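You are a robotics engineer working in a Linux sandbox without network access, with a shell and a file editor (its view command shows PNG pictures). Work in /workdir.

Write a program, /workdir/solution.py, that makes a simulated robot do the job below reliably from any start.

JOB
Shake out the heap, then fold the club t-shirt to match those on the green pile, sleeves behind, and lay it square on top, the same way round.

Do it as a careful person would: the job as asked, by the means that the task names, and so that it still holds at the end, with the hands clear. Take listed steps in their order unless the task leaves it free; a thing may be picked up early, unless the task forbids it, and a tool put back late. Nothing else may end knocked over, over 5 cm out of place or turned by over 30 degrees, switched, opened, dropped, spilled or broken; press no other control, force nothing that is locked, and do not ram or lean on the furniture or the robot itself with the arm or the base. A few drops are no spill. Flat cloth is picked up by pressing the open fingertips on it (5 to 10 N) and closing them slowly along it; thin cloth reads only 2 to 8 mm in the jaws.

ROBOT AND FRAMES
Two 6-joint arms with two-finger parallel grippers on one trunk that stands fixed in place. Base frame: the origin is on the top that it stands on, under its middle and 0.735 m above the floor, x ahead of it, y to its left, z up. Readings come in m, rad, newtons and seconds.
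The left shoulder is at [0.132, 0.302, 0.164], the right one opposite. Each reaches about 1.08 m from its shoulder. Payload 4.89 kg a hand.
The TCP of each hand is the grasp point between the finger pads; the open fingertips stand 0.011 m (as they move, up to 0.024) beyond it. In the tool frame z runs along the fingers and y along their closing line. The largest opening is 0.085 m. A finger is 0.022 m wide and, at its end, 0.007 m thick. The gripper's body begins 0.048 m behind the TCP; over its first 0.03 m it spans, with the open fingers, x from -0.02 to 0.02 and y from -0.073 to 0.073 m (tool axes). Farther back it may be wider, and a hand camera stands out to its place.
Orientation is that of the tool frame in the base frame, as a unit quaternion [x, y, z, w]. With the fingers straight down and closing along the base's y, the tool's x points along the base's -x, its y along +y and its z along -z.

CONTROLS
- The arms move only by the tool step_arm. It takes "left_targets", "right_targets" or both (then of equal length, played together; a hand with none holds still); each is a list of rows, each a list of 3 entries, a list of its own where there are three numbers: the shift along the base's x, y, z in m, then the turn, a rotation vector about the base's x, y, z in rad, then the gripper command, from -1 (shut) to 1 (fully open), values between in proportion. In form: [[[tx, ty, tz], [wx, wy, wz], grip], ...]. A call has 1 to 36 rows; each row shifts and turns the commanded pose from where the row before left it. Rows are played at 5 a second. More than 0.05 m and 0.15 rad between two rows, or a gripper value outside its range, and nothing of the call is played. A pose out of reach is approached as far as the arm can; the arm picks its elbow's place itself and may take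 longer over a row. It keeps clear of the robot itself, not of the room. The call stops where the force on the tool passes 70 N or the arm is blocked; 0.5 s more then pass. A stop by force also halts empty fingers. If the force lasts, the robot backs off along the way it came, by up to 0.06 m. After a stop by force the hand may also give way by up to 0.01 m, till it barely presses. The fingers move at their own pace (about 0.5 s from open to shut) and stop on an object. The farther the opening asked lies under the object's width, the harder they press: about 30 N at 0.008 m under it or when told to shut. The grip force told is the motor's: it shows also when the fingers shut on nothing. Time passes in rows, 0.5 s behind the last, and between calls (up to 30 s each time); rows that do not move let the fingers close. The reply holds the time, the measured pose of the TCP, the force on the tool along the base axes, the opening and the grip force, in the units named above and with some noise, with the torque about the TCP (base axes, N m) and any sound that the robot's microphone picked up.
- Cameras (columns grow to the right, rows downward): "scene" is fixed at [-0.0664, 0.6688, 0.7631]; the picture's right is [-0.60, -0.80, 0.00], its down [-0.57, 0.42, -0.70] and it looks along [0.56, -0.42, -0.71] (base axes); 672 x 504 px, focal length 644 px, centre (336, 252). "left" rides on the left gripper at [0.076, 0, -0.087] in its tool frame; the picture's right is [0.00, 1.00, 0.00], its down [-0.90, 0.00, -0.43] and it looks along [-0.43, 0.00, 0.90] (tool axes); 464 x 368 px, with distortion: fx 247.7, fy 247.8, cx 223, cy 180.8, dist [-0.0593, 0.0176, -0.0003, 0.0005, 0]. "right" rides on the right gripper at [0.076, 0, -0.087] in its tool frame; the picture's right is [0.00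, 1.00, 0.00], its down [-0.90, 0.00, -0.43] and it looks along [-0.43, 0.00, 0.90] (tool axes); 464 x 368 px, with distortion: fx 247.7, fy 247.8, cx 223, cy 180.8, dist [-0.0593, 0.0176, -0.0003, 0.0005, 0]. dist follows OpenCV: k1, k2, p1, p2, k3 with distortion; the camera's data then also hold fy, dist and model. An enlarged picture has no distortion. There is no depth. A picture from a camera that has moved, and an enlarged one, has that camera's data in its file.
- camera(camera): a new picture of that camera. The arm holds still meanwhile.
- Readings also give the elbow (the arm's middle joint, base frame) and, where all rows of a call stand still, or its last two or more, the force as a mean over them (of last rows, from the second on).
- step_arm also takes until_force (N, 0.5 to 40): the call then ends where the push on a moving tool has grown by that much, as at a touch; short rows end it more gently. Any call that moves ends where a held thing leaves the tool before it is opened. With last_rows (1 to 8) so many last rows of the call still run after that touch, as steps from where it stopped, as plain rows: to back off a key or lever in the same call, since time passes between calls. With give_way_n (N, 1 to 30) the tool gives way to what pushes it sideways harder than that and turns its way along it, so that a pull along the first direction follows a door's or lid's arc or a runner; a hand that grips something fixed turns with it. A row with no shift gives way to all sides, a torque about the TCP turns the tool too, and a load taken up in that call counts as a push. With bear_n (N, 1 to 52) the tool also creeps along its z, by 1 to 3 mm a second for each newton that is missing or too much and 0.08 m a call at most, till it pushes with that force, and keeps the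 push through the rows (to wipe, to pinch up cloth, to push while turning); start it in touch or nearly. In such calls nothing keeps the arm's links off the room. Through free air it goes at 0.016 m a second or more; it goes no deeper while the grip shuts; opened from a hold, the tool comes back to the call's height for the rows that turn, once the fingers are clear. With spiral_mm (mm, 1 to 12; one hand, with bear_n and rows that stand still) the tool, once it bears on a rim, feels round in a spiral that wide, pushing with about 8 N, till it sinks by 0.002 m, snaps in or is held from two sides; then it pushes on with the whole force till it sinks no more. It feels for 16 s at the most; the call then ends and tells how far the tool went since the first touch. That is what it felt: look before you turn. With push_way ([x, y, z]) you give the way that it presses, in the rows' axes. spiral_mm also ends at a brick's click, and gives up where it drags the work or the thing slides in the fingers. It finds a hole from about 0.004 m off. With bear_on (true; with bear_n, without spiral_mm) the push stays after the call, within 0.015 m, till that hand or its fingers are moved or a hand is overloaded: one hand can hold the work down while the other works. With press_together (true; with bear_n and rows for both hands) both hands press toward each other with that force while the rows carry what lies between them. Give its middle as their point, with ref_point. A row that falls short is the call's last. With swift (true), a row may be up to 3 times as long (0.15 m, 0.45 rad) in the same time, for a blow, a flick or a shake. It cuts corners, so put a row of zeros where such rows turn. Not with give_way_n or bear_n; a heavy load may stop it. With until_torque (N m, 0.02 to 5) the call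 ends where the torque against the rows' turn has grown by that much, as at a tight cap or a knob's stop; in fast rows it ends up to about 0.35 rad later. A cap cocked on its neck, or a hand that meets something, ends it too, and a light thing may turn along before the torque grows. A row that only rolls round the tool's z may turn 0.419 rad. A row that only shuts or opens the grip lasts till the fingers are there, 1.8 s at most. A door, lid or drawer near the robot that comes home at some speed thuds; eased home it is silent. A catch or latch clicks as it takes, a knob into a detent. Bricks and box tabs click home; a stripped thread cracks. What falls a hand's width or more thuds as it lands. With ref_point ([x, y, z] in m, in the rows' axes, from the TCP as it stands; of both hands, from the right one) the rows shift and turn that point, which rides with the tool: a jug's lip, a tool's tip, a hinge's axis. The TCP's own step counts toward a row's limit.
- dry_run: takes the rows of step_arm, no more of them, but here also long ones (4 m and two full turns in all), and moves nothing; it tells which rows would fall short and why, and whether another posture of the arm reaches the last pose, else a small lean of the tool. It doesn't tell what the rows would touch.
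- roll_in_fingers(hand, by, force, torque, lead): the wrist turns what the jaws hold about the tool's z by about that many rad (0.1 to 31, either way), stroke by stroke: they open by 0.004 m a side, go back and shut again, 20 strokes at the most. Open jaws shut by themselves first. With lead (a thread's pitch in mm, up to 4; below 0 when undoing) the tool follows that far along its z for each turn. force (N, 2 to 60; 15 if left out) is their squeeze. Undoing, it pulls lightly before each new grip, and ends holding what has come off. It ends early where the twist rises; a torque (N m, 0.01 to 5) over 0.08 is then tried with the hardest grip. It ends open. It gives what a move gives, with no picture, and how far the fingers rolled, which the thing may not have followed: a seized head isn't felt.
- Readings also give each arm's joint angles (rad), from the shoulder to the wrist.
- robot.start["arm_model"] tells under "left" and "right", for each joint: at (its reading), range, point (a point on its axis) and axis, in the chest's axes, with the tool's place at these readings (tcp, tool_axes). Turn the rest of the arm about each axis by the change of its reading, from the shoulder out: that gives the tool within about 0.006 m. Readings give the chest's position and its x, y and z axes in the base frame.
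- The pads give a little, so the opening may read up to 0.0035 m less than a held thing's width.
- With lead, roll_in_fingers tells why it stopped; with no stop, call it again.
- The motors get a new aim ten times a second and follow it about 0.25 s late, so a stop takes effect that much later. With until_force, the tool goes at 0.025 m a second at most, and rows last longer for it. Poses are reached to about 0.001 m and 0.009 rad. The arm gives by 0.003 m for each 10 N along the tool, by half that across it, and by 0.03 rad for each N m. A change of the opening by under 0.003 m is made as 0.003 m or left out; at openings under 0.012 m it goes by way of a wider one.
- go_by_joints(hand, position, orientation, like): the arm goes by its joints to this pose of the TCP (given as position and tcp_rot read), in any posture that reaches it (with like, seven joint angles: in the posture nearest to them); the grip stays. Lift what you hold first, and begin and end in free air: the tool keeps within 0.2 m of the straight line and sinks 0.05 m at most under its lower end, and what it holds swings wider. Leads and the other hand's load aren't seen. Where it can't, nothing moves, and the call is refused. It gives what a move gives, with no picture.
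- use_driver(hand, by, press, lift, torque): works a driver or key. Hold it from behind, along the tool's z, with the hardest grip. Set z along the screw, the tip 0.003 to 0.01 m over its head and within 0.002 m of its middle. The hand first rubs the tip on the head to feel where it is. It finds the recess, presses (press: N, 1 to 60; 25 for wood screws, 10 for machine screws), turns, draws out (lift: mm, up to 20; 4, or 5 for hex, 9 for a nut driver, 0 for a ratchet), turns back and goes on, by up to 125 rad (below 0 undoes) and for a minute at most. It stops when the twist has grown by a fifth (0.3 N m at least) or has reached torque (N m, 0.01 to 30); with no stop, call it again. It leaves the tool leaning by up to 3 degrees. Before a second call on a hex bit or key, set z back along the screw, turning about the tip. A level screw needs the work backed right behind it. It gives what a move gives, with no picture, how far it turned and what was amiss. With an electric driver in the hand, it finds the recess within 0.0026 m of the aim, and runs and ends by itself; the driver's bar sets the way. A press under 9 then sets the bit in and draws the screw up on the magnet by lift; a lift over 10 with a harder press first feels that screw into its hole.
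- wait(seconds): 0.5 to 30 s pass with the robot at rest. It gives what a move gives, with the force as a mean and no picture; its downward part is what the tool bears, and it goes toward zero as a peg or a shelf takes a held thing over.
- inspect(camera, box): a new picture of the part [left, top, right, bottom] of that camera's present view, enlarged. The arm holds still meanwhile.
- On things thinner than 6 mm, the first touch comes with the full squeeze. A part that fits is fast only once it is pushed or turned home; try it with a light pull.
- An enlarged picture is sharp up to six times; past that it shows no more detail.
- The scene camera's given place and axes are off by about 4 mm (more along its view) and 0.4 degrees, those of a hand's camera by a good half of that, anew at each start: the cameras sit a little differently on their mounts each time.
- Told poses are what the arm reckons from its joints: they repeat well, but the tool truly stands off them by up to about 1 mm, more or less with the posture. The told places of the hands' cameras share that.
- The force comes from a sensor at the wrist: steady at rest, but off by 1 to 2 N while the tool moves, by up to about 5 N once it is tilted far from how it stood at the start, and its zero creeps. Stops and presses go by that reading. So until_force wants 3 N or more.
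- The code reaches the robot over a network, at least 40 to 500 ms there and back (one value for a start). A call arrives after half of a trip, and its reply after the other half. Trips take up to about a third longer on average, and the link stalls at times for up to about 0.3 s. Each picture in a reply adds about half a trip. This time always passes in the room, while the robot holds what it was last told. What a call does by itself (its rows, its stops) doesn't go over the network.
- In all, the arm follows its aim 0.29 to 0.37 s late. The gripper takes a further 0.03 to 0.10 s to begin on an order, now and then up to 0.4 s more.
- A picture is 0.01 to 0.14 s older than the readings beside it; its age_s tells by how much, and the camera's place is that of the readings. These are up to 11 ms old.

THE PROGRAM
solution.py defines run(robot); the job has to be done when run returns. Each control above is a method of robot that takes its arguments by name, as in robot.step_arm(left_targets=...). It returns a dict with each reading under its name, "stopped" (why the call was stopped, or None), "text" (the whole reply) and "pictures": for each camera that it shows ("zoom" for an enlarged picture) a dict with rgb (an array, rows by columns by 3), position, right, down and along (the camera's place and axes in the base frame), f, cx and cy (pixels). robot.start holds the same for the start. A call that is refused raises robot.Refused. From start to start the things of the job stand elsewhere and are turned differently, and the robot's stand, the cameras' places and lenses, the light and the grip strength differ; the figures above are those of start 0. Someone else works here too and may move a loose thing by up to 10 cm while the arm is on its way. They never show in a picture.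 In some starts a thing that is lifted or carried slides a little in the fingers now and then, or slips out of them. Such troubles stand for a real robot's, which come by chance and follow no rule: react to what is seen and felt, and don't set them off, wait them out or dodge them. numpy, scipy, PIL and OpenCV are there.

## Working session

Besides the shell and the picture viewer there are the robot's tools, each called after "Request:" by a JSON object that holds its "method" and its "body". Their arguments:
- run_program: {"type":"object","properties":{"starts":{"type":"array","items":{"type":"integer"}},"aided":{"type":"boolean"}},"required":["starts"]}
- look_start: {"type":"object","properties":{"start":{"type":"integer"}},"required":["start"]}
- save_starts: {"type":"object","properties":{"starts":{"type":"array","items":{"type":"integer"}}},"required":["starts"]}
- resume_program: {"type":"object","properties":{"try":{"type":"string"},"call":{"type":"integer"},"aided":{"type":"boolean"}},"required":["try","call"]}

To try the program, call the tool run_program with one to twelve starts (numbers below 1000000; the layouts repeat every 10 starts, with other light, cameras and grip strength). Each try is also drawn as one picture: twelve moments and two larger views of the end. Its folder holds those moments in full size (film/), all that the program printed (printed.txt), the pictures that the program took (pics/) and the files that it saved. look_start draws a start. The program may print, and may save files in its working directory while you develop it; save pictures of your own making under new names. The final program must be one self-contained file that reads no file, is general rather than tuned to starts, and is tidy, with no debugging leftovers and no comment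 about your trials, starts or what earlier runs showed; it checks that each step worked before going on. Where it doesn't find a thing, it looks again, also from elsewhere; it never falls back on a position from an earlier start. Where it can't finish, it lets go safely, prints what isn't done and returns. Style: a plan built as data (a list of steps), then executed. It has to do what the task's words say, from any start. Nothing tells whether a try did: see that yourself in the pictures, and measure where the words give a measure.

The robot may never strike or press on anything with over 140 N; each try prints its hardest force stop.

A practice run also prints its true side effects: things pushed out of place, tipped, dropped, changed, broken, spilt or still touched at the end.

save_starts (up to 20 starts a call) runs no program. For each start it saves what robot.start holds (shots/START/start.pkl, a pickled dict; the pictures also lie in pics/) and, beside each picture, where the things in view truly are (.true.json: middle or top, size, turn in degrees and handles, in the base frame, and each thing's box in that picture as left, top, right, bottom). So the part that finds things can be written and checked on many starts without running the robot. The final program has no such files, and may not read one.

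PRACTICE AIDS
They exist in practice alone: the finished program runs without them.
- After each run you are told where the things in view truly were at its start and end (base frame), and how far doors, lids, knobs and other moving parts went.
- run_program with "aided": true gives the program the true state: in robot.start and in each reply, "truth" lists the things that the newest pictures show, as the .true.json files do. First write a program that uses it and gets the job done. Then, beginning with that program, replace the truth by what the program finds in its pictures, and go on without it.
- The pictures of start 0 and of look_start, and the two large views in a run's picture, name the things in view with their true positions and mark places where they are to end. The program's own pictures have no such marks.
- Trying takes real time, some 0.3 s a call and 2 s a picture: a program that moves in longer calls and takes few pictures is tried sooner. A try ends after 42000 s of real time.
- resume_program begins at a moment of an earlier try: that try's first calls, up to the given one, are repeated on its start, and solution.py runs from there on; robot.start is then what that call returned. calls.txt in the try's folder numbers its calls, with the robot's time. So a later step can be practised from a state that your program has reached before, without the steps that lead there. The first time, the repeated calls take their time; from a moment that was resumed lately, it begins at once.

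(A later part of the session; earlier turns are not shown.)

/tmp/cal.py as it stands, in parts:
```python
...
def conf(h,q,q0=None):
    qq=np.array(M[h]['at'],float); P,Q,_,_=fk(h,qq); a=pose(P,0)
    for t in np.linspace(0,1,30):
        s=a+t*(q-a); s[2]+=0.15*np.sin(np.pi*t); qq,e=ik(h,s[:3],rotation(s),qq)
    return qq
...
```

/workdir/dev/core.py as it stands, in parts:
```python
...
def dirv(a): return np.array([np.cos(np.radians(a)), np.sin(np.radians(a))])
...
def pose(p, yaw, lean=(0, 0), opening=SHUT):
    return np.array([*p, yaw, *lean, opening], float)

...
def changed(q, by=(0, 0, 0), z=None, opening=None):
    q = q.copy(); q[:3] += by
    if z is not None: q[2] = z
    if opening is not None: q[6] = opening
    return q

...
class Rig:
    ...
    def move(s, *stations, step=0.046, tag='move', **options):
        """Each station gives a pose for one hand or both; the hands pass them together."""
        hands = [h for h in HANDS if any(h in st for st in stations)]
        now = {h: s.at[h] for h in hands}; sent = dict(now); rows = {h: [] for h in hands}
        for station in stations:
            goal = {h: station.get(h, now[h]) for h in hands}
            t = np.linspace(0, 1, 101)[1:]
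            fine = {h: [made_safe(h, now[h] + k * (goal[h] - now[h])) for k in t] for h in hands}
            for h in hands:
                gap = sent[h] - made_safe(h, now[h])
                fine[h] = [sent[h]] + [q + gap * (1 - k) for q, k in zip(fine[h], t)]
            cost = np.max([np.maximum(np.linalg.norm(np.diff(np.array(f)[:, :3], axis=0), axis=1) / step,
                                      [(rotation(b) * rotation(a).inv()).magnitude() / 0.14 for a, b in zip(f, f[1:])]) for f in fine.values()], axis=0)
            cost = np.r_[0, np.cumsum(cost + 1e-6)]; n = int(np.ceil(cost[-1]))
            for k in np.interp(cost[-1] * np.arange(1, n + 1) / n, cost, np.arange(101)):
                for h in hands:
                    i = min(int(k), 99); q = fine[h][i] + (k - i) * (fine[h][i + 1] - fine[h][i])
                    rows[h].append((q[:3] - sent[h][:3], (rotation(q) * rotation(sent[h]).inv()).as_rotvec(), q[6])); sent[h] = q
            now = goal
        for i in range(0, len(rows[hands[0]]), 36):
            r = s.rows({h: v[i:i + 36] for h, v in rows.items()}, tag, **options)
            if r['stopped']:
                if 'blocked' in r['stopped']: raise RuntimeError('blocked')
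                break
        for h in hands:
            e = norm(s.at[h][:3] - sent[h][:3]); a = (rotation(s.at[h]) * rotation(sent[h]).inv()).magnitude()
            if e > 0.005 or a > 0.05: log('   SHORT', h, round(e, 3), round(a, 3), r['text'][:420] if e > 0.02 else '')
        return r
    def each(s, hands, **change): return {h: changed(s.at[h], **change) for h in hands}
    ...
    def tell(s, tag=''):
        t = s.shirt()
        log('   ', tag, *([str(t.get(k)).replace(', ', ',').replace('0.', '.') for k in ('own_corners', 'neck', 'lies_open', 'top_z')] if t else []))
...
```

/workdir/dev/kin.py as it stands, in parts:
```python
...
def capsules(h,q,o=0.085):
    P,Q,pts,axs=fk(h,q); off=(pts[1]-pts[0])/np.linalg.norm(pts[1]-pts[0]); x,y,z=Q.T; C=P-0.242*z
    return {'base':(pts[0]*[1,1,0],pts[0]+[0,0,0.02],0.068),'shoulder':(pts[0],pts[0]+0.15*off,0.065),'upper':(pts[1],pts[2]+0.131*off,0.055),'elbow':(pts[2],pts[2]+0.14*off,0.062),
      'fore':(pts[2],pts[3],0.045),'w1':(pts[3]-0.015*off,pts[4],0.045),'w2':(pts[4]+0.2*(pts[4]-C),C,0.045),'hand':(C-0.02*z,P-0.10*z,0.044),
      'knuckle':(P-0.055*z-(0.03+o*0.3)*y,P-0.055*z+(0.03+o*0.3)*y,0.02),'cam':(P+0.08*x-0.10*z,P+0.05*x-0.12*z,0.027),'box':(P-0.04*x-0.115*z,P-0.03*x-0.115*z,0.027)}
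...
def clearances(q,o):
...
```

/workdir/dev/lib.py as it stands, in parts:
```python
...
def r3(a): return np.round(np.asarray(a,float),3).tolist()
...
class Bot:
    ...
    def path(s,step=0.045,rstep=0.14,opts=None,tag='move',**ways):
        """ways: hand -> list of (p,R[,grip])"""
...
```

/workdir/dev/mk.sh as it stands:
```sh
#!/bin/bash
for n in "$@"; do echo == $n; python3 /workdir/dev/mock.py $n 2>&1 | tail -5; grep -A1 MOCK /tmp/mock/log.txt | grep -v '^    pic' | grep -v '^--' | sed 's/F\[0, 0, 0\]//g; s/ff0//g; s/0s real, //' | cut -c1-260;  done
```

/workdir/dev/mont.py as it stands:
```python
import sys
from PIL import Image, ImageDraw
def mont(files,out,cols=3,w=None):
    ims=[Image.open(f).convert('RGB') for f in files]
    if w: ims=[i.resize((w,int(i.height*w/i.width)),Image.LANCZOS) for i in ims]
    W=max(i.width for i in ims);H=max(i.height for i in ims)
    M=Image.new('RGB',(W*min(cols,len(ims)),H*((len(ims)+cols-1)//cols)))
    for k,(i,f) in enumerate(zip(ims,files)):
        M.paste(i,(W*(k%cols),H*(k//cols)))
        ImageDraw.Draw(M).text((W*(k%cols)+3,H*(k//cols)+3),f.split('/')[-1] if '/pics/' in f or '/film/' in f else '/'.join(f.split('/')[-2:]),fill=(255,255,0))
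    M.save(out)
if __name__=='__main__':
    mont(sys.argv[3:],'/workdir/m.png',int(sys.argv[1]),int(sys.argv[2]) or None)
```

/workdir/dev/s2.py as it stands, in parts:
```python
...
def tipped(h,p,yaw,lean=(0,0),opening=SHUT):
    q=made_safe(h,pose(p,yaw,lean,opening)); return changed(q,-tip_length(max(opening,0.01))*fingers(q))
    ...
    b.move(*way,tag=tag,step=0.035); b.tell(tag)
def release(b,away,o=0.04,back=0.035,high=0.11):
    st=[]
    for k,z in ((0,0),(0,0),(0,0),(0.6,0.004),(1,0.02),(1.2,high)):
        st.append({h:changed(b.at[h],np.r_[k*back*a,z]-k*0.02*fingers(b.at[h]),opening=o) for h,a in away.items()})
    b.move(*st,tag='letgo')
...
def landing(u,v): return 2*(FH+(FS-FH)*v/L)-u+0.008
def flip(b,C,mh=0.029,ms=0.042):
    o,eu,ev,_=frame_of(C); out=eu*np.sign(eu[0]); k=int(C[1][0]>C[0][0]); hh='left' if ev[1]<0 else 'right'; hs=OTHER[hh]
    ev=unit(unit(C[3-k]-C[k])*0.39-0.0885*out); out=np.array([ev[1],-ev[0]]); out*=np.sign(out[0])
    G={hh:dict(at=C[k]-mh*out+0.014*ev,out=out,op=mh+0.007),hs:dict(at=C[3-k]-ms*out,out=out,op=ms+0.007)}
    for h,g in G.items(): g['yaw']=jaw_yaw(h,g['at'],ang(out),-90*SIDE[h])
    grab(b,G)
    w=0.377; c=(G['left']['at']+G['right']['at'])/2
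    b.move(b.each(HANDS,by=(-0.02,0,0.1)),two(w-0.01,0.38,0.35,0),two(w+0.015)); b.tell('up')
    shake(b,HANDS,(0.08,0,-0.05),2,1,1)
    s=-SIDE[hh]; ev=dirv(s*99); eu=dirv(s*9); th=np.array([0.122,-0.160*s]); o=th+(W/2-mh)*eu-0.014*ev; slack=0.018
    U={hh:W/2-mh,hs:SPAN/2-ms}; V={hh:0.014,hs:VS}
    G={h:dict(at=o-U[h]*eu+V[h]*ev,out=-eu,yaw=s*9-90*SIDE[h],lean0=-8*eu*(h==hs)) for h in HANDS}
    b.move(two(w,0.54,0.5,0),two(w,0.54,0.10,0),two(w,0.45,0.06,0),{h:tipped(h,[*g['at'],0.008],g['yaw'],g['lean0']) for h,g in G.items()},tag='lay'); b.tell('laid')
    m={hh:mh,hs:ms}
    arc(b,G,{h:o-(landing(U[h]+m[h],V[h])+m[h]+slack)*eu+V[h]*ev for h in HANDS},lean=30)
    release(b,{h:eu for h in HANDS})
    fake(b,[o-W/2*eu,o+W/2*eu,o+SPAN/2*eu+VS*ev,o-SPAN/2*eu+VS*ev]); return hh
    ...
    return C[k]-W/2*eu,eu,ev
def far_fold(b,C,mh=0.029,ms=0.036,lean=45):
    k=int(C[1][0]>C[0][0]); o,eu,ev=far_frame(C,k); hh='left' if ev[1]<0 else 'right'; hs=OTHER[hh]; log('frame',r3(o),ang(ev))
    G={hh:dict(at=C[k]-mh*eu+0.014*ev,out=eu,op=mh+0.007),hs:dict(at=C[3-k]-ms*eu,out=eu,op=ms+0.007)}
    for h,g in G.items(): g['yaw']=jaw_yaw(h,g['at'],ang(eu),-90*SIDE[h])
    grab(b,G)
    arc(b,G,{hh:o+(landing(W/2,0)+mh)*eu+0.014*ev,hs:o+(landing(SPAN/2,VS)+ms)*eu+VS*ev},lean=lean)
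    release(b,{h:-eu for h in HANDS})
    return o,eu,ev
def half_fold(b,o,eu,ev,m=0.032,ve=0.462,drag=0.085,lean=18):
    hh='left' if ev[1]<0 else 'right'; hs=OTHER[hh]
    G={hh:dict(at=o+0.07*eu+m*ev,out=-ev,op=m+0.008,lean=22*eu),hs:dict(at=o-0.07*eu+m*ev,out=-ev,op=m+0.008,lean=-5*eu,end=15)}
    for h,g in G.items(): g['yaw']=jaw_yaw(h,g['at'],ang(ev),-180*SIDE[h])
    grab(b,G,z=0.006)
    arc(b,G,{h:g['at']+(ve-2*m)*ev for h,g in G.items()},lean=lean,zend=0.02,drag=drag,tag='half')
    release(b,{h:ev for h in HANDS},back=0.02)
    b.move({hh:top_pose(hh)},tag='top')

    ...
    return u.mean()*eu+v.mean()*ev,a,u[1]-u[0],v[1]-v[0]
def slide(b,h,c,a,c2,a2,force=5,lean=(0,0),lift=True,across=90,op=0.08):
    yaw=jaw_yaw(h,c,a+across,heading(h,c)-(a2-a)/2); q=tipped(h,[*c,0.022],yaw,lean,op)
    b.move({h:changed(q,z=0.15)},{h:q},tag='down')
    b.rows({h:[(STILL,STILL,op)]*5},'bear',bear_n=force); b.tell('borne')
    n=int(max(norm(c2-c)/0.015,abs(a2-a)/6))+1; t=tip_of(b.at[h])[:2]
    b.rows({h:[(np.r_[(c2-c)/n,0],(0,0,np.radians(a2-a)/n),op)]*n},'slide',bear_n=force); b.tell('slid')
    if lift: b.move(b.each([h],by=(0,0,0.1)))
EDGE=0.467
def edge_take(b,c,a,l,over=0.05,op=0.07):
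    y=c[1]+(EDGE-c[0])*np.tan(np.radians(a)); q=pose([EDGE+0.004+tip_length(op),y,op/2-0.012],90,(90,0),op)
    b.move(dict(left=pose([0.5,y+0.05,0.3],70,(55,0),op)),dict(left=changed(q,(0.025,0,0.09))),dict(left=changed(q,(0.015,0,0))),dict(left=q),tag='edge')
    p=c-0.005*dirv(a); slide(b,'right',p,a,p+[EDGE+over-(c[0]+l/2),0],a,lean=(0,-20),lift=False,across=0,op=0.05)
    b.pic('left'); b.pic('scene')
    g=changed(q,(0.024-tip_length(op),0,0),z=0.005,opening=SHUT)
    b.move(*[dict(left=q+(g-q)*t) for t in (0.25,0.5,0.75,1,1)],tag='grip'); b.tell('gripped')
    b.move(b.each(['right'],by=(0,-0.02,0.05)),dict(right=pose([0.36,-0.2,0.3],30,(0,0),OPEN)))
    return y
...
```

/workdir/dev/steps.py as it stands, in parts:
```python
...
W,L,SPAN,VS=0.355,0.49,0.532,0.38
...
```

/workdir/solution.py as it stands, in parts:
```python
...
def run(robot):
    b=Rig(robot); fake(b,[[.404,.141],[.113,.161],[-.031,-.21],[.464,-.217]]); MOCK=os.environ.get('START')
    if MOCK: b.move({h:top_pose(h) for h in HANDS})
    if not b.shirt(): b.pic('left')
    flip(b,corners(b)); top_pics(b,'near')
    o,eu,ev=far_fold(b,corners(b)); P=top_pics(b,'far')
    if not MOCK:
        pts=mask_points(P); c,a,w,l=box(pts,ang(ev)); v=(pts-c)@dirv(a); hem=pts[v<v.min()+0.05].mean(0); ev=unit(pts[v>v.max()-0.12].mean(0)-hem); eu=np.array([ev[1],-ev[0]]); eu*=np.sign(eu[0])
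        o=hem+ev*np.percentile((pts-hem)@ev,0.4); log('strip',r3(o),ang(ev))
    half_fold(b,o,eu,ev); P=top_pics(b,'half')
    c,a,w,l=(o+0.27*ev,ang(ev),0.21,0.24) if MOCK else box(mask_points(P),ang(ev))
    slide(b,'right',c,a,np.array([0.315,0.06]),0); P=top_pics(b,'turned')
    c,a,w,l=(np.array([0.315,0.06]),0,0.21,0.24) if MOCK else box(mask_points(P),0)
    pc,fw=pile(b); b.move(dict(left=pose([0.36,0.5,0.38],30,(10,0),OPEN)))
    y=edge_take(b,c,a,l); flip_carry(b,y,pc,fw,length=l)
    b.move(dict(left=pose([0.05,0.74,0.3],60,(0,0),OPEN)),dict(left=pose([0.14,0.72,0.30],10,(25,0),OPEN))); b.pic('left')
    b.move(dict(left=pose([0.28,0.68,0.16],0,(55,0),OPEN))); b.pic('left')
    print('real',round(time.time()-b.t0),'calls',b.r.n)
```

View /workdir/m.png

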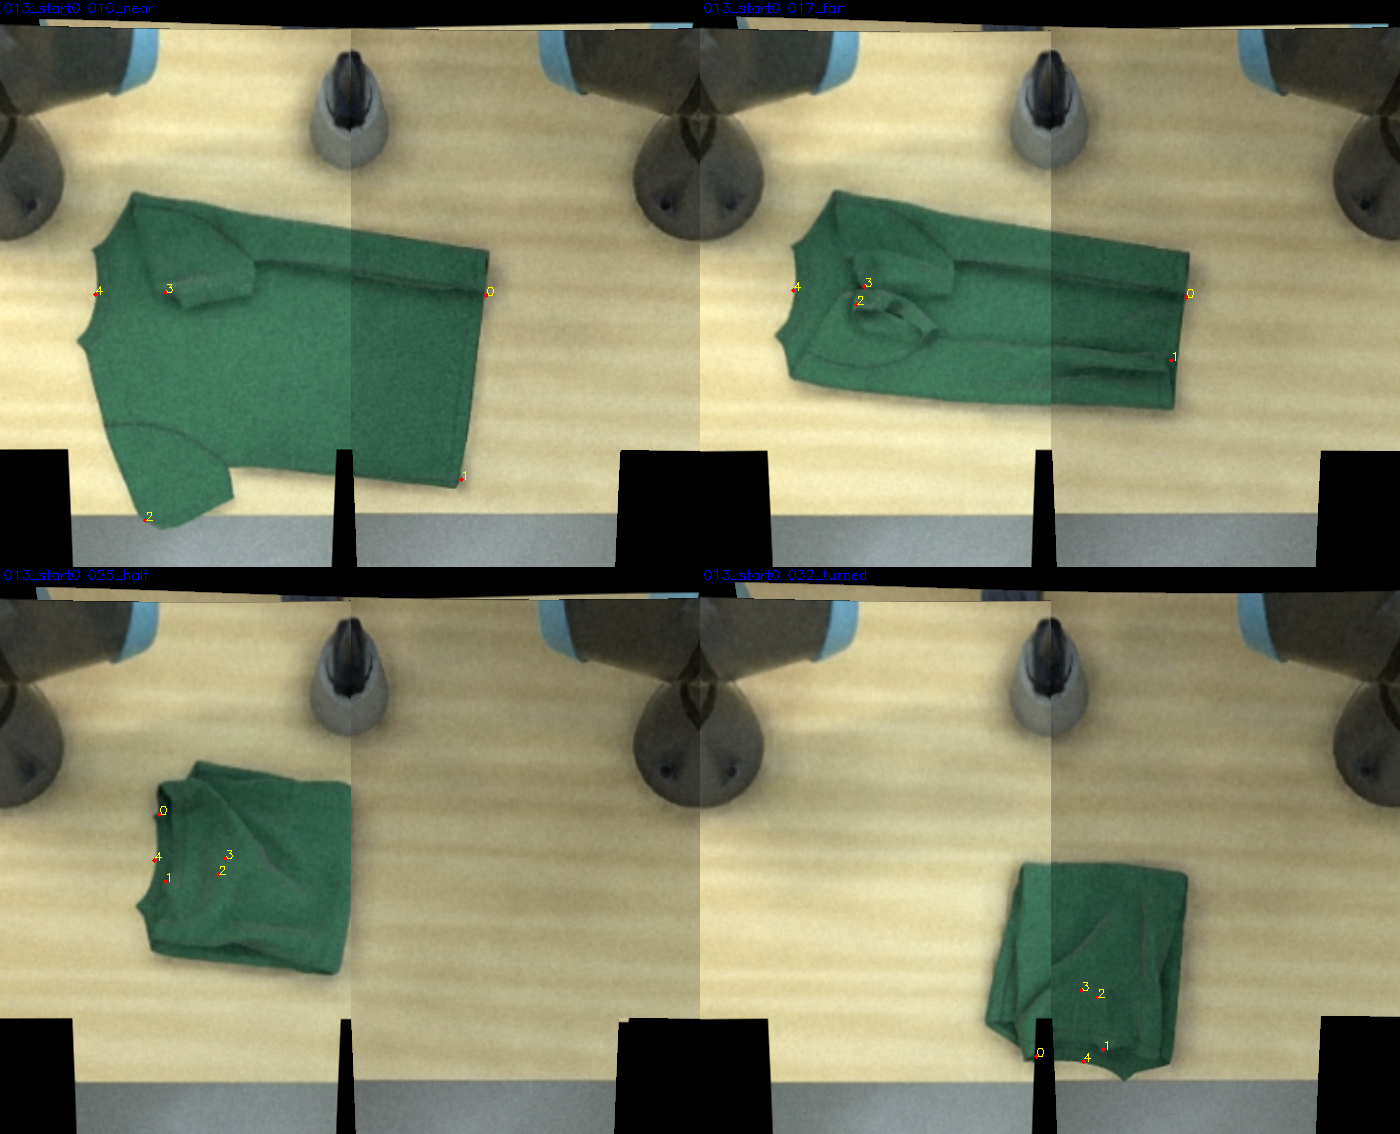

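```bash
cd /workdir; cat > /tmp/c3.py <<'E'
import sys; sys.path.insert(0,'/tmp')
from cal import *
l=np.array([0.353, 1.272, 0.0, 0.735, 0.44, 1.215, 1.574])
for z in (0.2,0.162,0.153,0.12,0.08,0.034):
    r=conf('right',pose([.328,.031,z],78,(2,-18)))
    c=clearances(dict(left=l,right=r),dict(left=.07,right=.05))
    print(z,[(k,round(float(v),3)) for k,v in sorted(c.items(),key=lambda kv:kv[1]) if 'table' not in k][:4])
print({k:(r3(v[0]),r3(v[1])) for k,v in capsules('left',l).items()})
E
python3 /tmp/c3.py; python3 dev/mont.py 2 0 runs/013_start0/pics/{117_left,118_scene,110_left,134_left}.png; python3 - <<'E'
s=open('/workdir/dev/core.py').read()
s=s.replace("r['text'][:420] if e > 0.02 else ''","[t[:200] for t in r['text'].split('\\n') if 'row' in t]")
open('/workdir/dev/core.py','w').write(s)
E
```

```text
0.2 [('L.elbow-R.box', 0.035), ('L.elbow-R.hand', 0.047), ('L.upper-R.box', 0.051), ('L.elbow-R.knuckle', 0.061)]
0.162 [('L.elbow-R.box', 0.031), ('L.upper-R.box', 0.047), ('L.elbow-R.hand', 0.051), ('L.upper-R.hand', 0.066)]
0.153 [('L.elbow-R.box', 0.032), ('L.upper-R.box', 0.048), ('L.elbow-R.hand', 0.053), ('L.upper-R.hand', 0.068)]
0.12 [('L.elbow-R.box', 0.04), ('L.upper-R.box', 0.054), ('L.elbow-R.hand', 0.062), ('left.hand-fore', 0.068)]
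0.08 [('L.elbow-R.box', 0.06), ('left.hand-fore', 0.068), ('right.hand-fore', 0.07), ('L.upper-R.box', 0.07)]
0.034 [('left.hand-fore', 0.068), ('right.hand-fore', 0.07), ('L.elbow-R.hand', 0.086), ('L.elbow-R.w2', 0.088)]
{'base': ([0.06, 0.42, 0.0], [0.06, 0.42, 0.184]), 'shoulder': ([0.06, 0.42, 0.164], [0.008, 0.279, 0.164]), 'upper': ([0.012, 0.291, 0.164], [0.393, 0.15, 0.289]), 'elbow': ([0.439, 0.273, 0.289], [0.39, 0.142, 0.289]), 'fore': ([0.439, 0.273, 0.289], [0.772, 0.15, 0.123]), 'w1': ([0.777, 0.164, 0.123], [0.728, 0.031, 0.123]), 'w2': ([0.728, 0.031, 0.143], [0.728, 0.031, 0.023]), 'hand': ([0.748, 0.031, 0.024], [0.586, 0.031, 0.023]), 'knuckle': ([0.542, 0.03, -0.033], [0.541, 0.03, 0.078]), 'cam': ([0.587, -0.049, 0.023], [0.607, -0.019, 0.023]), 'box': ([0.601, 0.071, 0.023], [0.601, 0.061, 0.023])}
```

View /workdir/m.png

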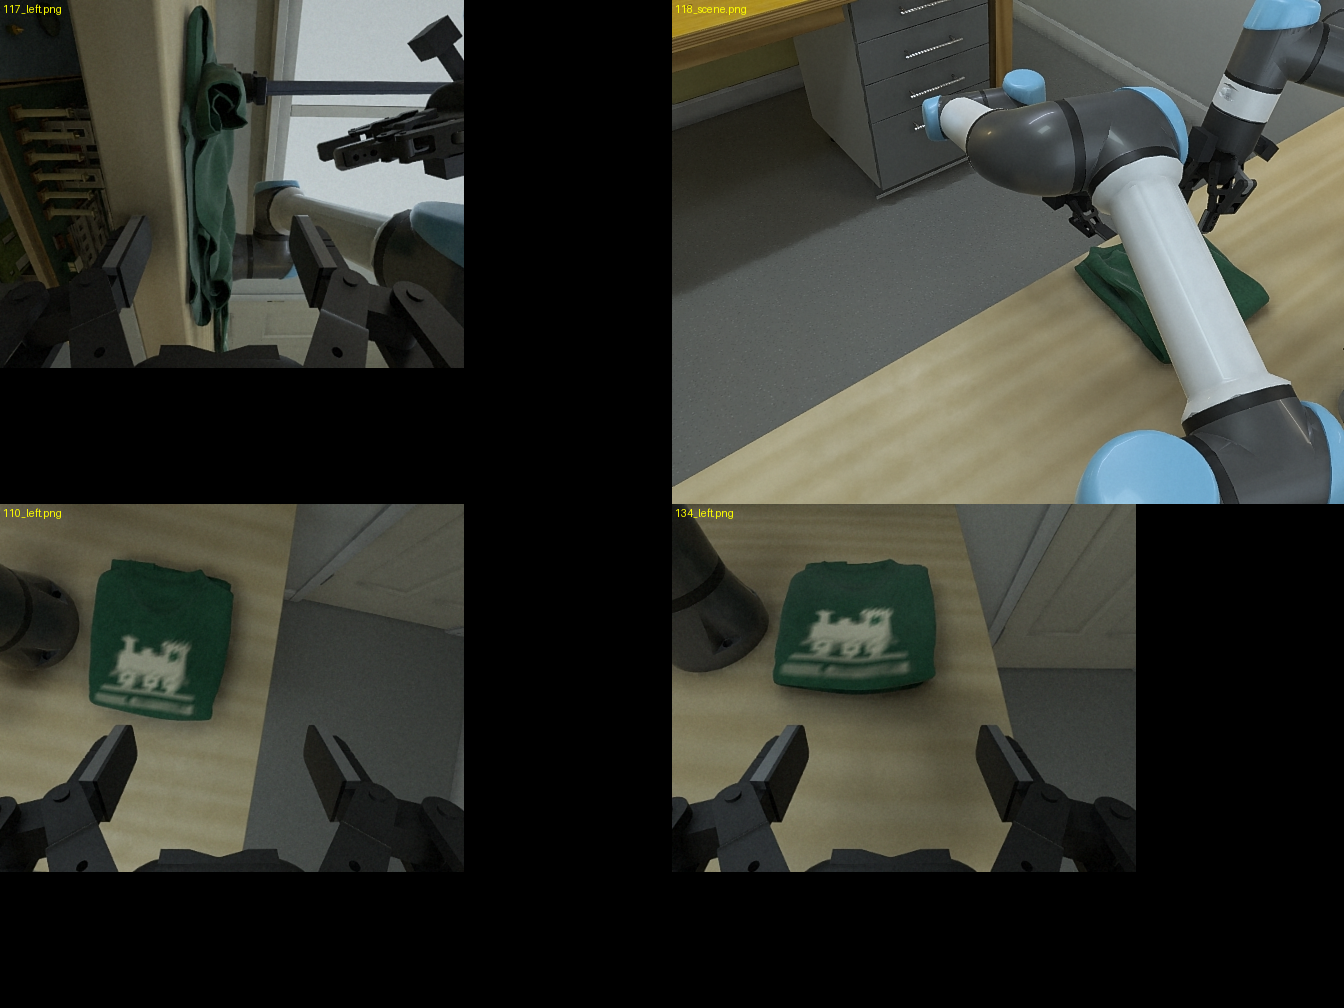

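```bash
cd /workdir
sed -i "s/'elbow':(pts\[2\],pts\[2\]+0.14\*off,0.062)/'elbow':(pts[2],pts[2]+0.152*off,0.064)/" dev/kin.py
python3 - <<'E'
s=open('/workdir/dev/s2.py').read()
s=s.replace("""def release(""","""def sweep(b,away,far,o=0.04,high=0.11):
    st=[]
    for k,z,op in ((o/4,0,o/2),(o/2,-0.004,o),(o/2,-0.004,o),(o/2+far/2,-0.004,o),(o/2+far,-0.002,o),(o/2+far+0.005,0.02,o),(o/2+far,high,o)):
        st.append({h:changed(b.at[h],np.r_[k*a,z],opening=op) for h,a in away.items()})
    b.move(*st,tag='sweep')
def release(""")
s=s.replace("""    s=-SIDE[hh]; ev=dirv(s*99); eu=dirv(s*9); th=np.array([0.122,-0.160*s]); o=th+(W/2-mh)*eu-0.014*ev; slack=0.018
    U={hh:W/2-mh,hs:SPAN/2-ms}; V={hh:0.014,hs:VS}""","""    s=-SIDE[hh]; ev=dirv(s*100); eu=dirv(s*10); th=np.array([0.118,-0.165*s]); U={hh:W/2-mh-0.012,hs:SPAN/2-ms+0.006}; V={hh:0.014,hs:0.378}; o=th+U[hh]*eu-0.014*ev""")
s=s.replace("""    m={hh:mh,hs:ms}
""","""    m={hh:mh,hs:ms}; E={hh:W/2,hs:SPAN/2}
""").replace("{h:o-(landing(U[h]+m[h],V[h])+m[h]+slack)*eu+V[h]*ev for h in HANDS}","{h:o-(landing(E[h],V[h])+m[h]-0.003*(h==hs))*eu+V[h]*ev for h in HANDS}")
s=s.replace("ms=0.036,lean=45","ms=0.036,lean=0").replace("release(b,{h:-eu for h in HANDS})","sweep(b,{h:-eu for h in HANDS},0.03)")
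s=s.replace("drag=0.085,lean=18","drag=0.09,lean=0").replace(",end=15)",")").replace("release(b,{h:ev for h in HANDS},back=0.02)","sweep(b,{h:ev for h in HANDS},0.03)").replace("zend=0.02,drag","zend=0.016,drag")
s=s.replace("def slide(b,h,c,a,c2,a2,","def slide(b,h,c,a,c2,a2,between=None,").replace("tipped(h,[*c,0.022]","tipped(h,[*c,0.013]").replace("b.tell('borne')","b.tell('borne')\n    if between: between()")
s=s.replace("""    y=c[1]+(EDGE-c[0])*np.tan(np.radians(a)); q=""","""    y=0.04; q=""")
s=s.replace("""    b.move(dict(left=pose([0.5,y+0.05,0.3],70""","""    come=lambda: b.move(dict(left=pose([0.5,y+0.15,0.3],70""")
s=s.replace("p=c-0.005*dirv(a); slide(b,'right',p,a,p+[EDGE+over-(c[0]+l/2),0],a,","slide(b,'right',c,a,np.array([EDGE+over-l/2,y]),0,come,")
s=s.replace("b.each(['right'],by=(0,-0.02,0.05))","b.each(['right'],by=(0,-0.02,0.045)),b.each(['right'],by=(0,-0.15,0.08))")
open('/workdir/dev/s2.py','w').write(s)
E
sed -i 's/0.315,0.06/0.305,0.04/g' solution.py; bash dev/mk.sh 0;  grep 'lay\|fold\|sweep\|half' /tmp/mock/log.txt | cut -c1-150
```

```text
== 0
real 8 calls 56
   MOCK near {'right.elbow-windowshelf': -0.001, 'right.elbow-window': 0.002}
[c7 2s 25.4] fold  l:[.201,.15,.039][-99,30,-5] F[0,0,0] o.004 r:[.2,-.219,.039][81,30,-5] F[0,0,0] o.004
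   MOCK near {'right.elbow-window': 0.0}
[c15 3s 44.4] sweep  l:[.256,.139,.152][-99,0,0] F[0,0,0] o.04 r:[.133,-.21,.152][81,10,12] F[0,0,0] o.04
   MOCK near {'left.hand-window': -0.005, 'left.w2-window': 0.003}
[c50 8s 136.4] letgo  l:[-.125,.649,.194][95,-25,-3] F[0,0,0] o.022
   MOCK near {'left.w2-window': 0.003, 'left.hand-window': -0.004}
[c52 8s 141.2] move  r:[.413,-.17,.385][0,34,0] F[0,0,0] o.085
   MOCK near {'left.cam-fore': 0.02}
[c55 8s 146.8] move  l:[.28,.68,.16][0,55,0] F[0,0,0] o.085
[c6 1s 21.2] lay  l:[.118,.165,.032][-99,0,0] F[0,0,0] o.004 r:[-.045,-.176,.032][81,-8,1] F[0,0,0] o.004
[c7 2s 25.4] fold  l:[.201,.15,.039][-99,30,-5] F[0,0,0] o.004 r:[.2,-.219,.039][81,30,-5] F[0,0,0] o.004
    fold [[.404,.141,.0],[.113,.161,.0],[-.031,-.21,.0],[.464,-.217,.0]] [.404,.141,.0] 0 None
[c14 3s 41.8] fold  l:[.305,.131,.042][-99,0,0] F[0,0,0] o.004 r:[.182,-.219,.042][81,2,4] F[0,0,0] o.004
    fold [[.08,.186,.0],[.42,.126,.0],[.446,-.264,.0],[-.078,-.172,.0]] [.08,.186,.0] 0 None
[c15 3s 44.4] sweep  l:[.256,.139,.152][-99,0,0] F[0,0,0] o.04 r:[.133,-.21,.152][81,10,12] F[0,0,0] o.04
[c21 5s 63.0] half  l:[.273,-.194,.044][-189,22,-4] F[0,0,0] o.004 r:[.124,-.17,.046][171,-5,1] F[0,0,0] o.004
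    half [[.08,.186,.0],[.42,.126,.0],[.446,-.264,.0],[-.078,-.172,.0]] [.08,.186,.0] 0 None
[c22 5s 65.8] sweep  l:[.265,-.244,.154][-189,22,-4] F[0,0,0] o.04 r:[.116,-.219,.156][171,8,22] F[0,0,0] o.04
```

Request:
{"method": "resume_program", "body": {"try": "011_start0", "call": 49, "aided": true}}

```text
start 0: the program ran to its end; ended at 296 s after 55 calls; force stops 0; side effects: none; picture: runs/014_start0/film.png
truly, at the start (base frame, m): green club t-shirt middle [0.289, 0.454, 0.03], its own corners (two of the hem, then the upper outer ends) [[0.24, 0.516, 0.002], [0.264, 0.437, 0.005], [0.229, 0.392, 0.001], [0.298, 0.558, 0.001]], the middle of its top edge [0.354, 0.375, 0.009], 17% lying open
truly, at the end (base frame, m): green club t-shirt middle [0.206, 0.638, 0.042], its own corners (two of the hem, then the upper outer ends) [[0.261, 0.664, 0.04], [0.189, 0.632, 0.121], [0.181, 0.598, 0.065], [0.172, 0.652, 0.066]], the middle of its top edge [0.203, 0.63, 0.114], 13% lying open; folded green t-shirt middle [0.057, 0.632, 0.031], turned 92.0 degrees; folded green t-shirt middle [0.049, 0.627, 0.01], turned 89.0 degrees
real 960 calls 55
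```

```bash
cd /workdir; cut -c1-260 runs/014_start0/log.txt | grep -v '^    pic right' | sed -n '7,$p'; ls runs/014_start0/pics | grep png | tr '\n' ' '; python3 dev/tops.py 0.0012 2 runs/014_start0/top_*.pkl; cp m.png m1.png; python3 dev/mont.py 3 500 $(ls runs/014_start0/pics/*.png | tail -7)
```

```text
[c5 172s 172.2] lay  l:[.118,.166,.034][-99,0,0] F[.1,-.8,1.3] o.0032 r:[-.046,-.175,.032][81,-8,1] F[.4,1.1,.0] o.0036
    laid [[.122,.182,.017],[.414,.118,.012],[.448,-.262,.001],[-.041,-.176,.009]] [.165,-.305,.002] .95 .029
[c6 224s 177.1] fold  l:[.201,.15,.039][-99,30,-5] F[.7,.5,.7] o.0028 r:[.2,-.218,.038][81,29,-5] F[-.1,-.7,.7] o.0036
    fold [[.196,.168,.024],[.414,.118,.012],[.448,-.262,.001],[.189,-.216,.016]] [.165,-.305,.002] .77 .031
[c7 240s 180.0] letgo  l:[.254,.141,.169][-99,30,-5] F[.9,.1,.3] o.04 r:[.253,-.228,.169][81,30,-5] F[-.2,-1.1,-.5] o.0405
[c8 242s 183.5] top  l:[.413,.169,.385][0,35,0] F[.9,-.2,.9] o.0853 r:[.412,-.171,.385][0,34,0] F[.5,-1.3,.0] o.0853
    pic left [[.201,.168,.017],[.414,.118,.012],[.448,-.262,.001],[.202,-.219,.008]] [.165,-.305,.002] .77 .026
frame [0.243, 0.142] -97.98715022011753
[c11 248s 188.4] down  l:[.402,.106,.031][-98,0,0] F[-.3,-.7,.9] o.0356 r:[.434,-.26,.029][82,1,0] F[-.3,.0,.4] o.0428
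[c12 270s 190.8] press  l:[.386,.109,.026][-98,0,0] F[1.7,-1.0,5.2] o.0036 r:[.414,-.258,.026][82,0,0] F[2.4,-.3,5.7] o.0036
    pinched [[.205,.168,.017],[.388,.123,.009],[.415,-.26,.002],[.207,-.22,.009]] [.17,-.307,.002] .74 .026
[c13 316s 194.5] fold  l:[.298,.119,.039][-98,0,0] F[-.4,-.9,.1] o.0036 r:[.182,-.23,.04][82,4,5] F[.8,.0,.8] o.0036
    fold [[.203,.169,.017],[.3,.134,.021],[.182,-.234,.016],[.214,-.218,.006]] [.169,-.307,.002] .54 .038
[c14 338s 197.5] sweep  l:[.248,.127,.15][-98,0,0] F[.4,-.4,.3] o.0405 r:[.133,-.223,.149][82,12,15] F[1.8,-1.3,-.3] o.04
[c15 341s 201.1] top  l:[.413,.17,.385][0,34,0] F[.9,-.2,1.3] o.0848 r:[.415,-.17,.385][0,35,0] F[.0,-.6,-.1] o.0848
    pic left [[.203,.169,.017],[.264,.137,.016],[.146,-.222,.02],[.217,-.218,.005]] [.169,-.307,.002] .55 .027
box -101 [-0.33, -0.119] [-0.198, 0.264] size [0.211, 0.462]
strip [0.249, 0.153] -99.1957813459166
[c18 351s 208.3] down  l:[.324,.129,.031][-189,22,-4] F[.6,.2,.8] o.042 r:[.177,.155,.034][171,-5,1] F[.6,.6,.0] o.0392
[c19 379s 210.8] press  l:[.321,.11,.029][-189,22,-3] F[.3,1.3,7.6] o.008 r:[.175,.136,.029][171,-5,1] F[.7,2.3,6.9] o.0076
    pinched [[.198,.139,.037],[.27,.128,.026],[.148,-.218,.021],[.217,-.215,.005]] [.169,-.305,.002] .53 .037
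[c20 463s 217.0] half  l:[.272,-.195,.043][-189,22,-4] F[.6,.3,1.5] o.0071 r:[.123,-.172,.043][171,-5,1] F[-.6,.3,1.2] o.0041
    half [[.142,-.18,.051],[.218,-.208,.028],[.165,-.152,.016],[.236,-.146,.004]] [.189,-.236,.002] .29 .051
[c21 507s 220.4] sweep  l:[.264,-.245,.153][-189,22,-4] F[.2,.6,.5] o.0396 r:[.115,-.222,.153][171,8,23] F[2.2,-1.1,-.6] o.04
[c22 513s 226.1] top  l:[.412,.171,.386][0,34,0] F[.6,-.2,1.0] o.084
[c23 518s 231.2] top  l:[.415,.171,.386][0,34,0] F[.4,.2,.9] o.084 r:[.414,-.169,.386][0,34,0] F[.7,-1.1,-.5] o.0848
    pic left [[.136,-.222,.007],[.215,-.214,.004],[.166,-.151,.017],[.236,-.146,.004]] [.189,-.236,.002] .29 .037
box -97 [-0.331, -0.116] [-0.026, 0.213] size [0.215, 0.239]
[c26 538s 236.9] down  r:[.211,-.118,.026][-96,0,0] F[.4,.1,.7] o.0788
[c27 568s 238.7] bear  r:[.211,-.118,.022][-96,0,0] F[.0,.3,3.2] o.0792
    borne [[.137,-.221,.007],[.214,-.213,.004],[.167,-.151,.016],[.236,-.146,.004]] [.189,-.236,.002] .29 .037
[c28 639s 243.1] slide  r:[.304,.04,.02][0,0,0] F[-1.4,-1.8,4.2] o.0804
    slid [[.412,-.033,.007],[.399,.041,.004],[.343,-.006,.016],[.331,.059,.004]] [.424,.019,.002] .28 .039
[c29 657s 244.5] move  r:[.304,.04,.118][0,0,0] F[.6,-.1,-.4] o.0788
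[c30 660s 247.0] top  l:[.413,.17,.384][0,34,0] F[1.3,-.2,.5] o.084 r:[.413,-.17,.385][0,34,0] F[.8,-.6,-.4] o.0848
    pic left [[.412,-.033,.007],[.399,.042,.004],[.343,-.007,.017],[.331,.059,.005]] [.424,.019,.002] .29 .038
box -7 [-0.174, 0.028] [0.18, 0.425] size [0.201, 0.244]
[c33 664s 251.9] move  l:[.14,.72,.301][10,25,0] F[1.5,.0,.6] o.084
    pic left [[.412,-.033,.007],[.399,.042,.004],[.343,-.007,.017],[.331,.059,.005]] [.424,.019,.002] .29 .038
[c35 667s 254.4] move  l:[.36,.5,.38][30,10,0] F[.5,-.1,.3] o.084
[c36 677s 258.6] down  r:[.31,.028,.033][83,0,-20] F[-1.8,1.8,2.1] o.05
[c37 710s 260.4] bear  r:[.31,.028,.031][83,0,-20] F[-1.8,2.0,4.3] o.05
    borne [[.412,-.033,.007],[.399,.042,.004],[.344,-.006,.014],[.33,.062,.004]] [.424,.019,.002] .29 .038
[c38 766s 264.8] edge  l:[.487,.04,.023][90,90,0] F[2.0,2.3,.0] o.0708
[c39 787s 266.8] slide  r:[.395,.034,.03][90,2,-19] F[-3.4,1.8,5.3] o.0508
    slid [[.497,-.015,-.006],[.476,.057,.004],[.429,.003,.014],[.407,.071,.004]] [.493,.037,-.01] .27 .039
    pic left [[.497,-.015,-.006],[.477,.057,.004],[.429,.003,.014],[.407,.071,.004]] [.493,.037,-.01] .27 .039
    pic scene [[.497,-.015,-.006],[.477,.057,.004],[.429,.003,.014],[.407,.071,.004]] [.493,.037,-.01] .27 .039
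[c42 814s 269.4] grip  l:[.495,.041,.005][90,90,0] F[1.4,3.0,.2] o.0036
    gripped [[.498,-.012,-.004],[.478,.058,.005],[.429,.003,.014],[.408,.071,.004]] [.493,.037,.004] .28 .038
[c43 844s 272.9] move  r:[.36,-.2,.298][30,0,0] F[.2,.2,-1.1] o.0853
[c44 891s 279.4] carry  l:[.227,.637,.308][92,0,0] F[-.4,.2,-.4] o.0036
    hung [[.271,.631,.241],[.227,.655,.291],[.208,.597,.233],[.225,.665,.209]] [.228,.634,.307] .12 .312
[c45 914s 283.2] move  r:[.428,.451,.246][128,29,-37] F[-1.2,1.3,-.3] o.0853
[c47 932s 285.7] drape  l:[.156,.636,.234][92,-13,1] F[.5,.0,-.4] o.0036
   SHORT left 0.248 0.296 ['left hand out of reach, approached as far as the arm can: row 6 (row 6: the arm would meet the other arm; short by 0.022 m and 0.07 rad)']
    draped [[.212,.636,.181],[.16,.653,.217],[.162,.595,.156],[.177,.668,.137]] [.157,.632,.234] .09 .239
[c49 948s 287.8] letgo  l:[.155,.636,.247][92,-13,1] F[.1,-.4,.7] o.0216
   SHORT left 0.107 0.0 ['left hand out of reach, approached as far as the arm can: row 4 (row 4: the arm would meet the other arm; short by 0.007 m and 0.0 rad)']
    left [[.261,.663,.04],[.189,.632,.121],[.181,.598,.065],[.172,.652,.066]] [.203,.629,.114] .13 .134
[c51 956s 290.0] move  r:[.426,.286,.283][94,30,-27] F[-1.0,1.5,-.3] o.0853
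   SHORT right 0.467 1.82 ['right hand out of reach, approached as far as the arm can: row 5 (row 5: the arm would meet the other arm; short by 0.007 m and 0.035 rad)']
[c52 958s 293.3] move  l:[.141,.72,.3][10,25,0] F[.5,-.2,-.1] o.0853
    pic left [[.261,.664,.04],[.189,.632,.121],[.181,.598,.065],[.172,.652,.066]] [.203,.63,.114] .13 .135
[c54 959s 295.7] move  l:[.28,.68,.16][0,55,0] F[1.7,.8,.1] o.0853
    pic left [[.261,.664,.04],[.189,.632,.121],[.181,.598,.065],[.172,.652,.066]] [.203,.63,.114] .13 .135
068_right.png 080_left.png 081_right.png 088_left.png 089_right.png 098_left.png 099_right.png 106_left.png 107_right.png 110_left.png 117_left.png 118_scene.png 124_right.png 126_right.png 128_right.png 131_left.png 133_left.png 
```

View /workdir/m1.png

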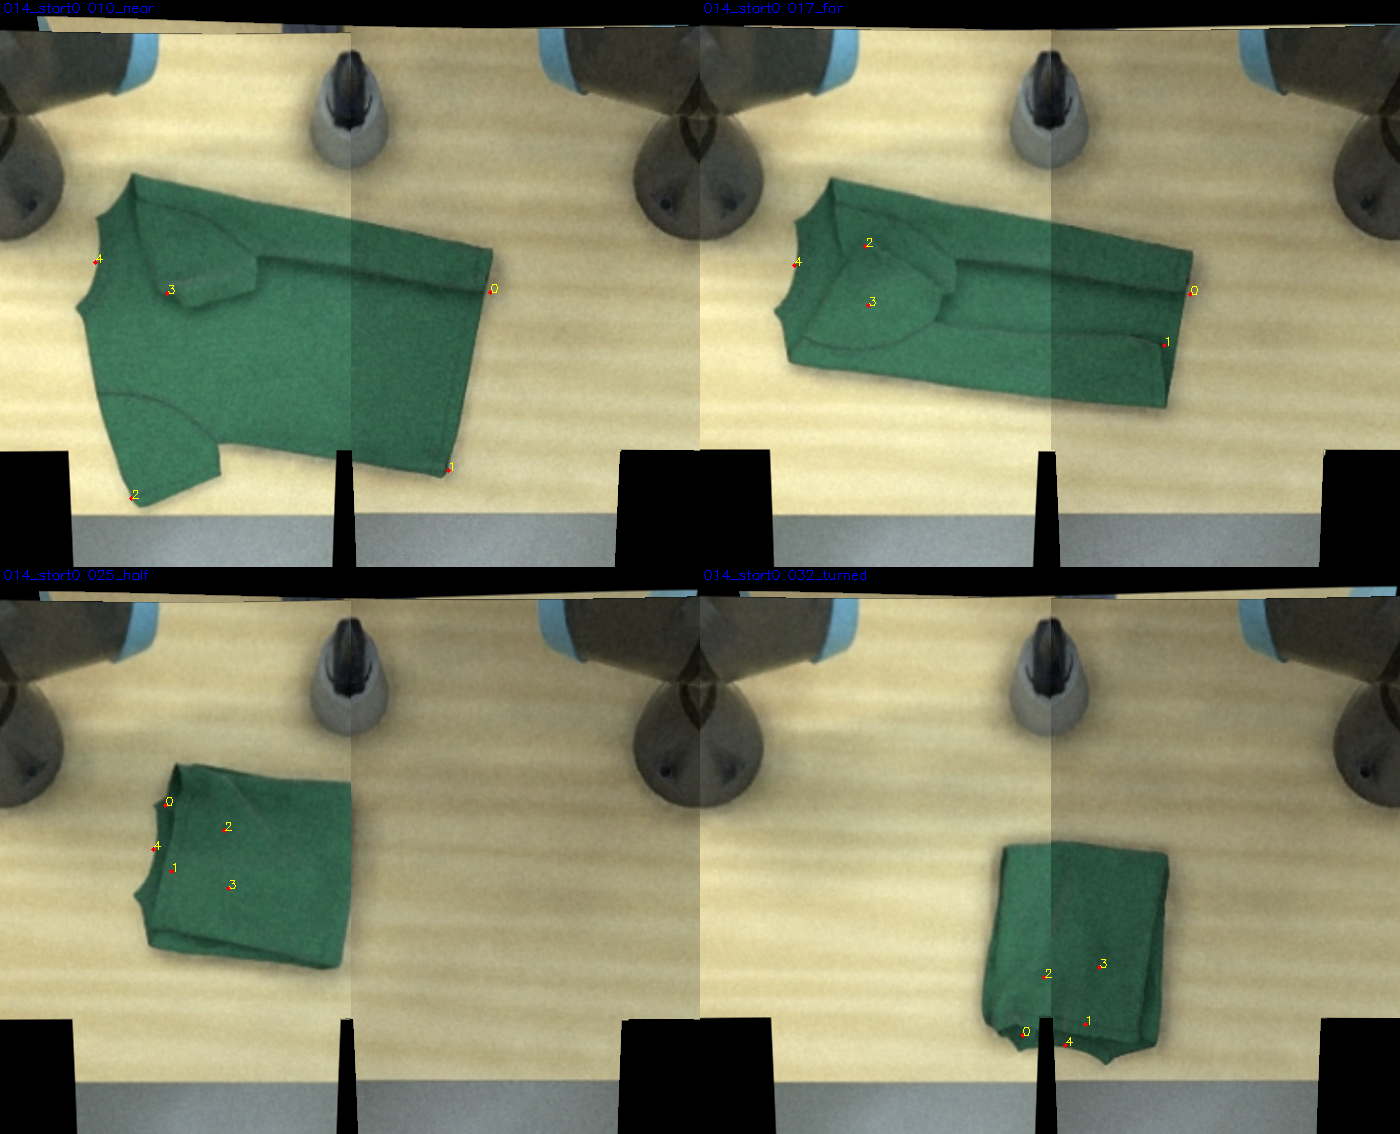

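View /workdir/m.png

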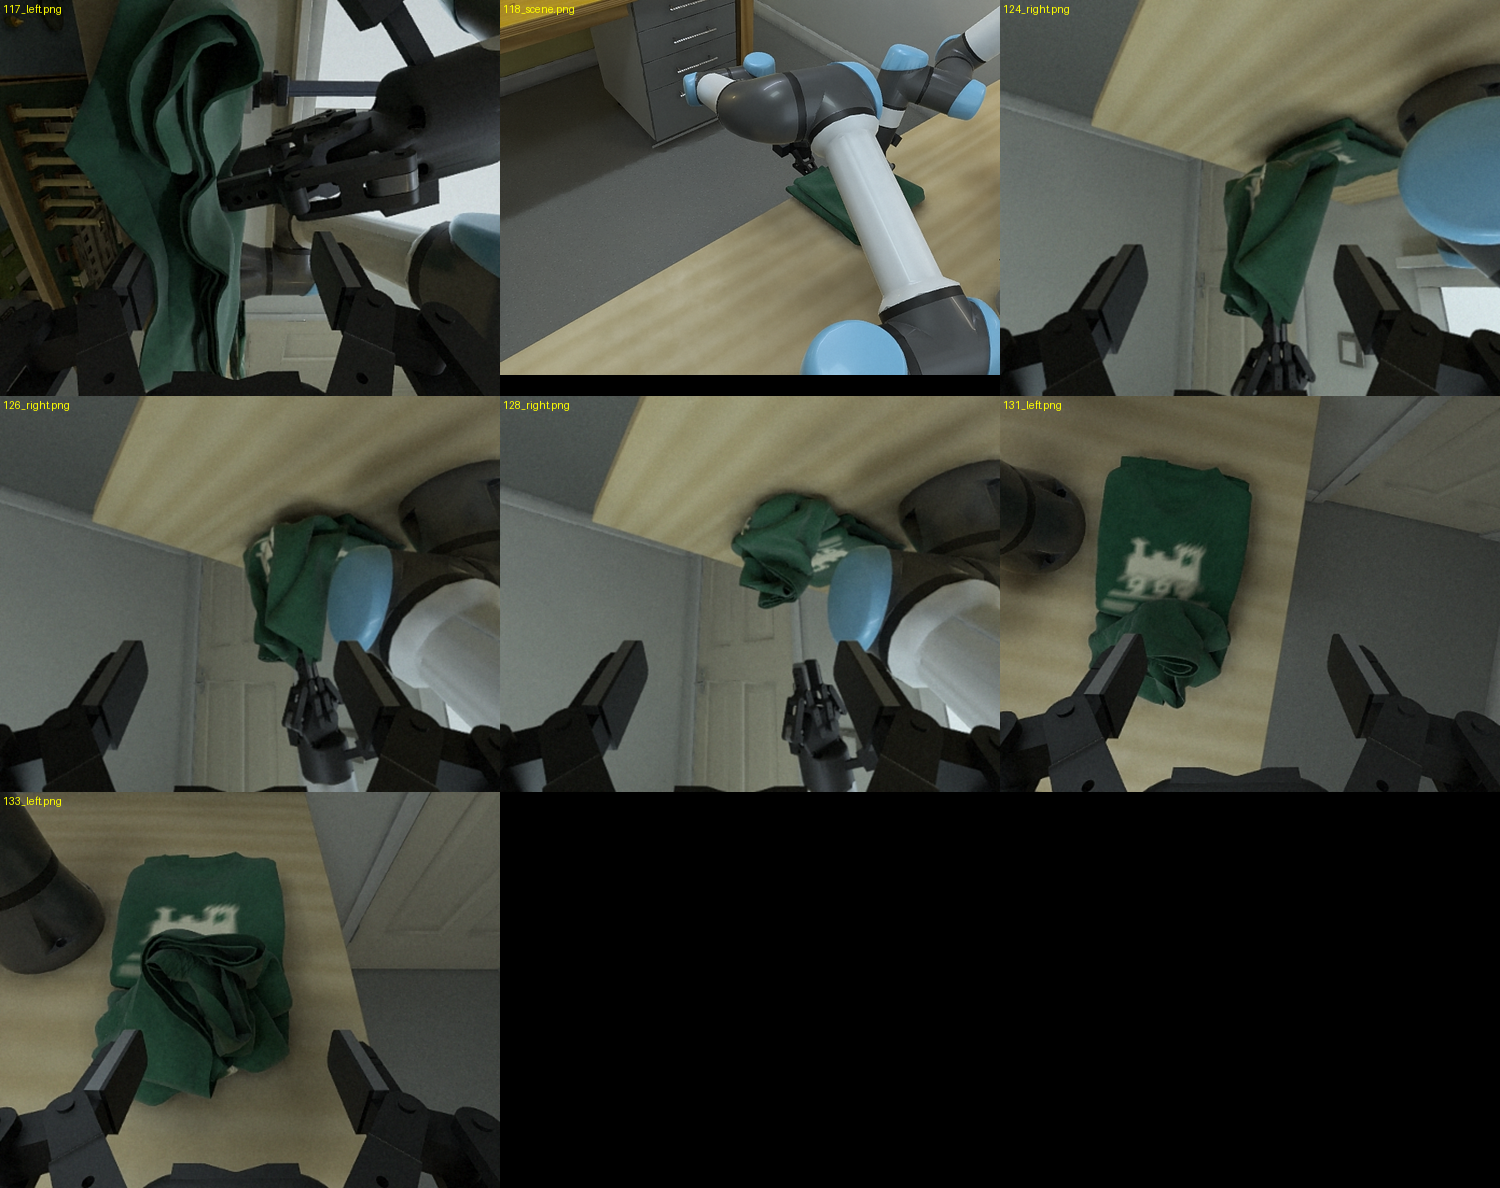

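```bash
cd /workdir; python3 - <<'E'
from PIL import Image
a=Image.open('runs/014_start0/pics/124_right.png').rotate(180).crop((120,20,300,280)).resize((630,910),Image.LANCZOS)
b=Image.open('runs/014_start0/pics/126_right.png').rotate(180).crop((100,60,280,320)).resize((630,910),Image.LANCZOS)
m=Image.new('RGB',(1260,910)); m.paste(a,(0,0)); m.paste(b,(630,0)); m=m.point(lambda v:min(255,int(v*2))); m.save('m.png')
E
ls runs/014_start0/film; tail -18 runs/014_start0/calls.txt
```

```text
00_150s.png
01_161s.png
02_172s.png
03_184s.png
04_195s.png
05_208s.png
06_237s.png
07_252s.png
08_267s.png
09_267s.png
10_283s.png
11_296s.png
87 264.8 s step_arm
88 266.8 s step_arm
89 267.1 s camera
90 267.4 s camera
91 269.4 s step_arm
92 272.9 s step_arm
93 279.4 s step_arm
94 283.2 s step_arm
95 283.4 s camera
96 285.7 s step_arm
97 285.9 s camera
98 287.8 s step_arm
99 288.0 s camera
100 290.0 s step_arm
101 293.3 s step_arm
102 293.6 s camera
103 295.7 s step_arm
104 295.9 s camera
```

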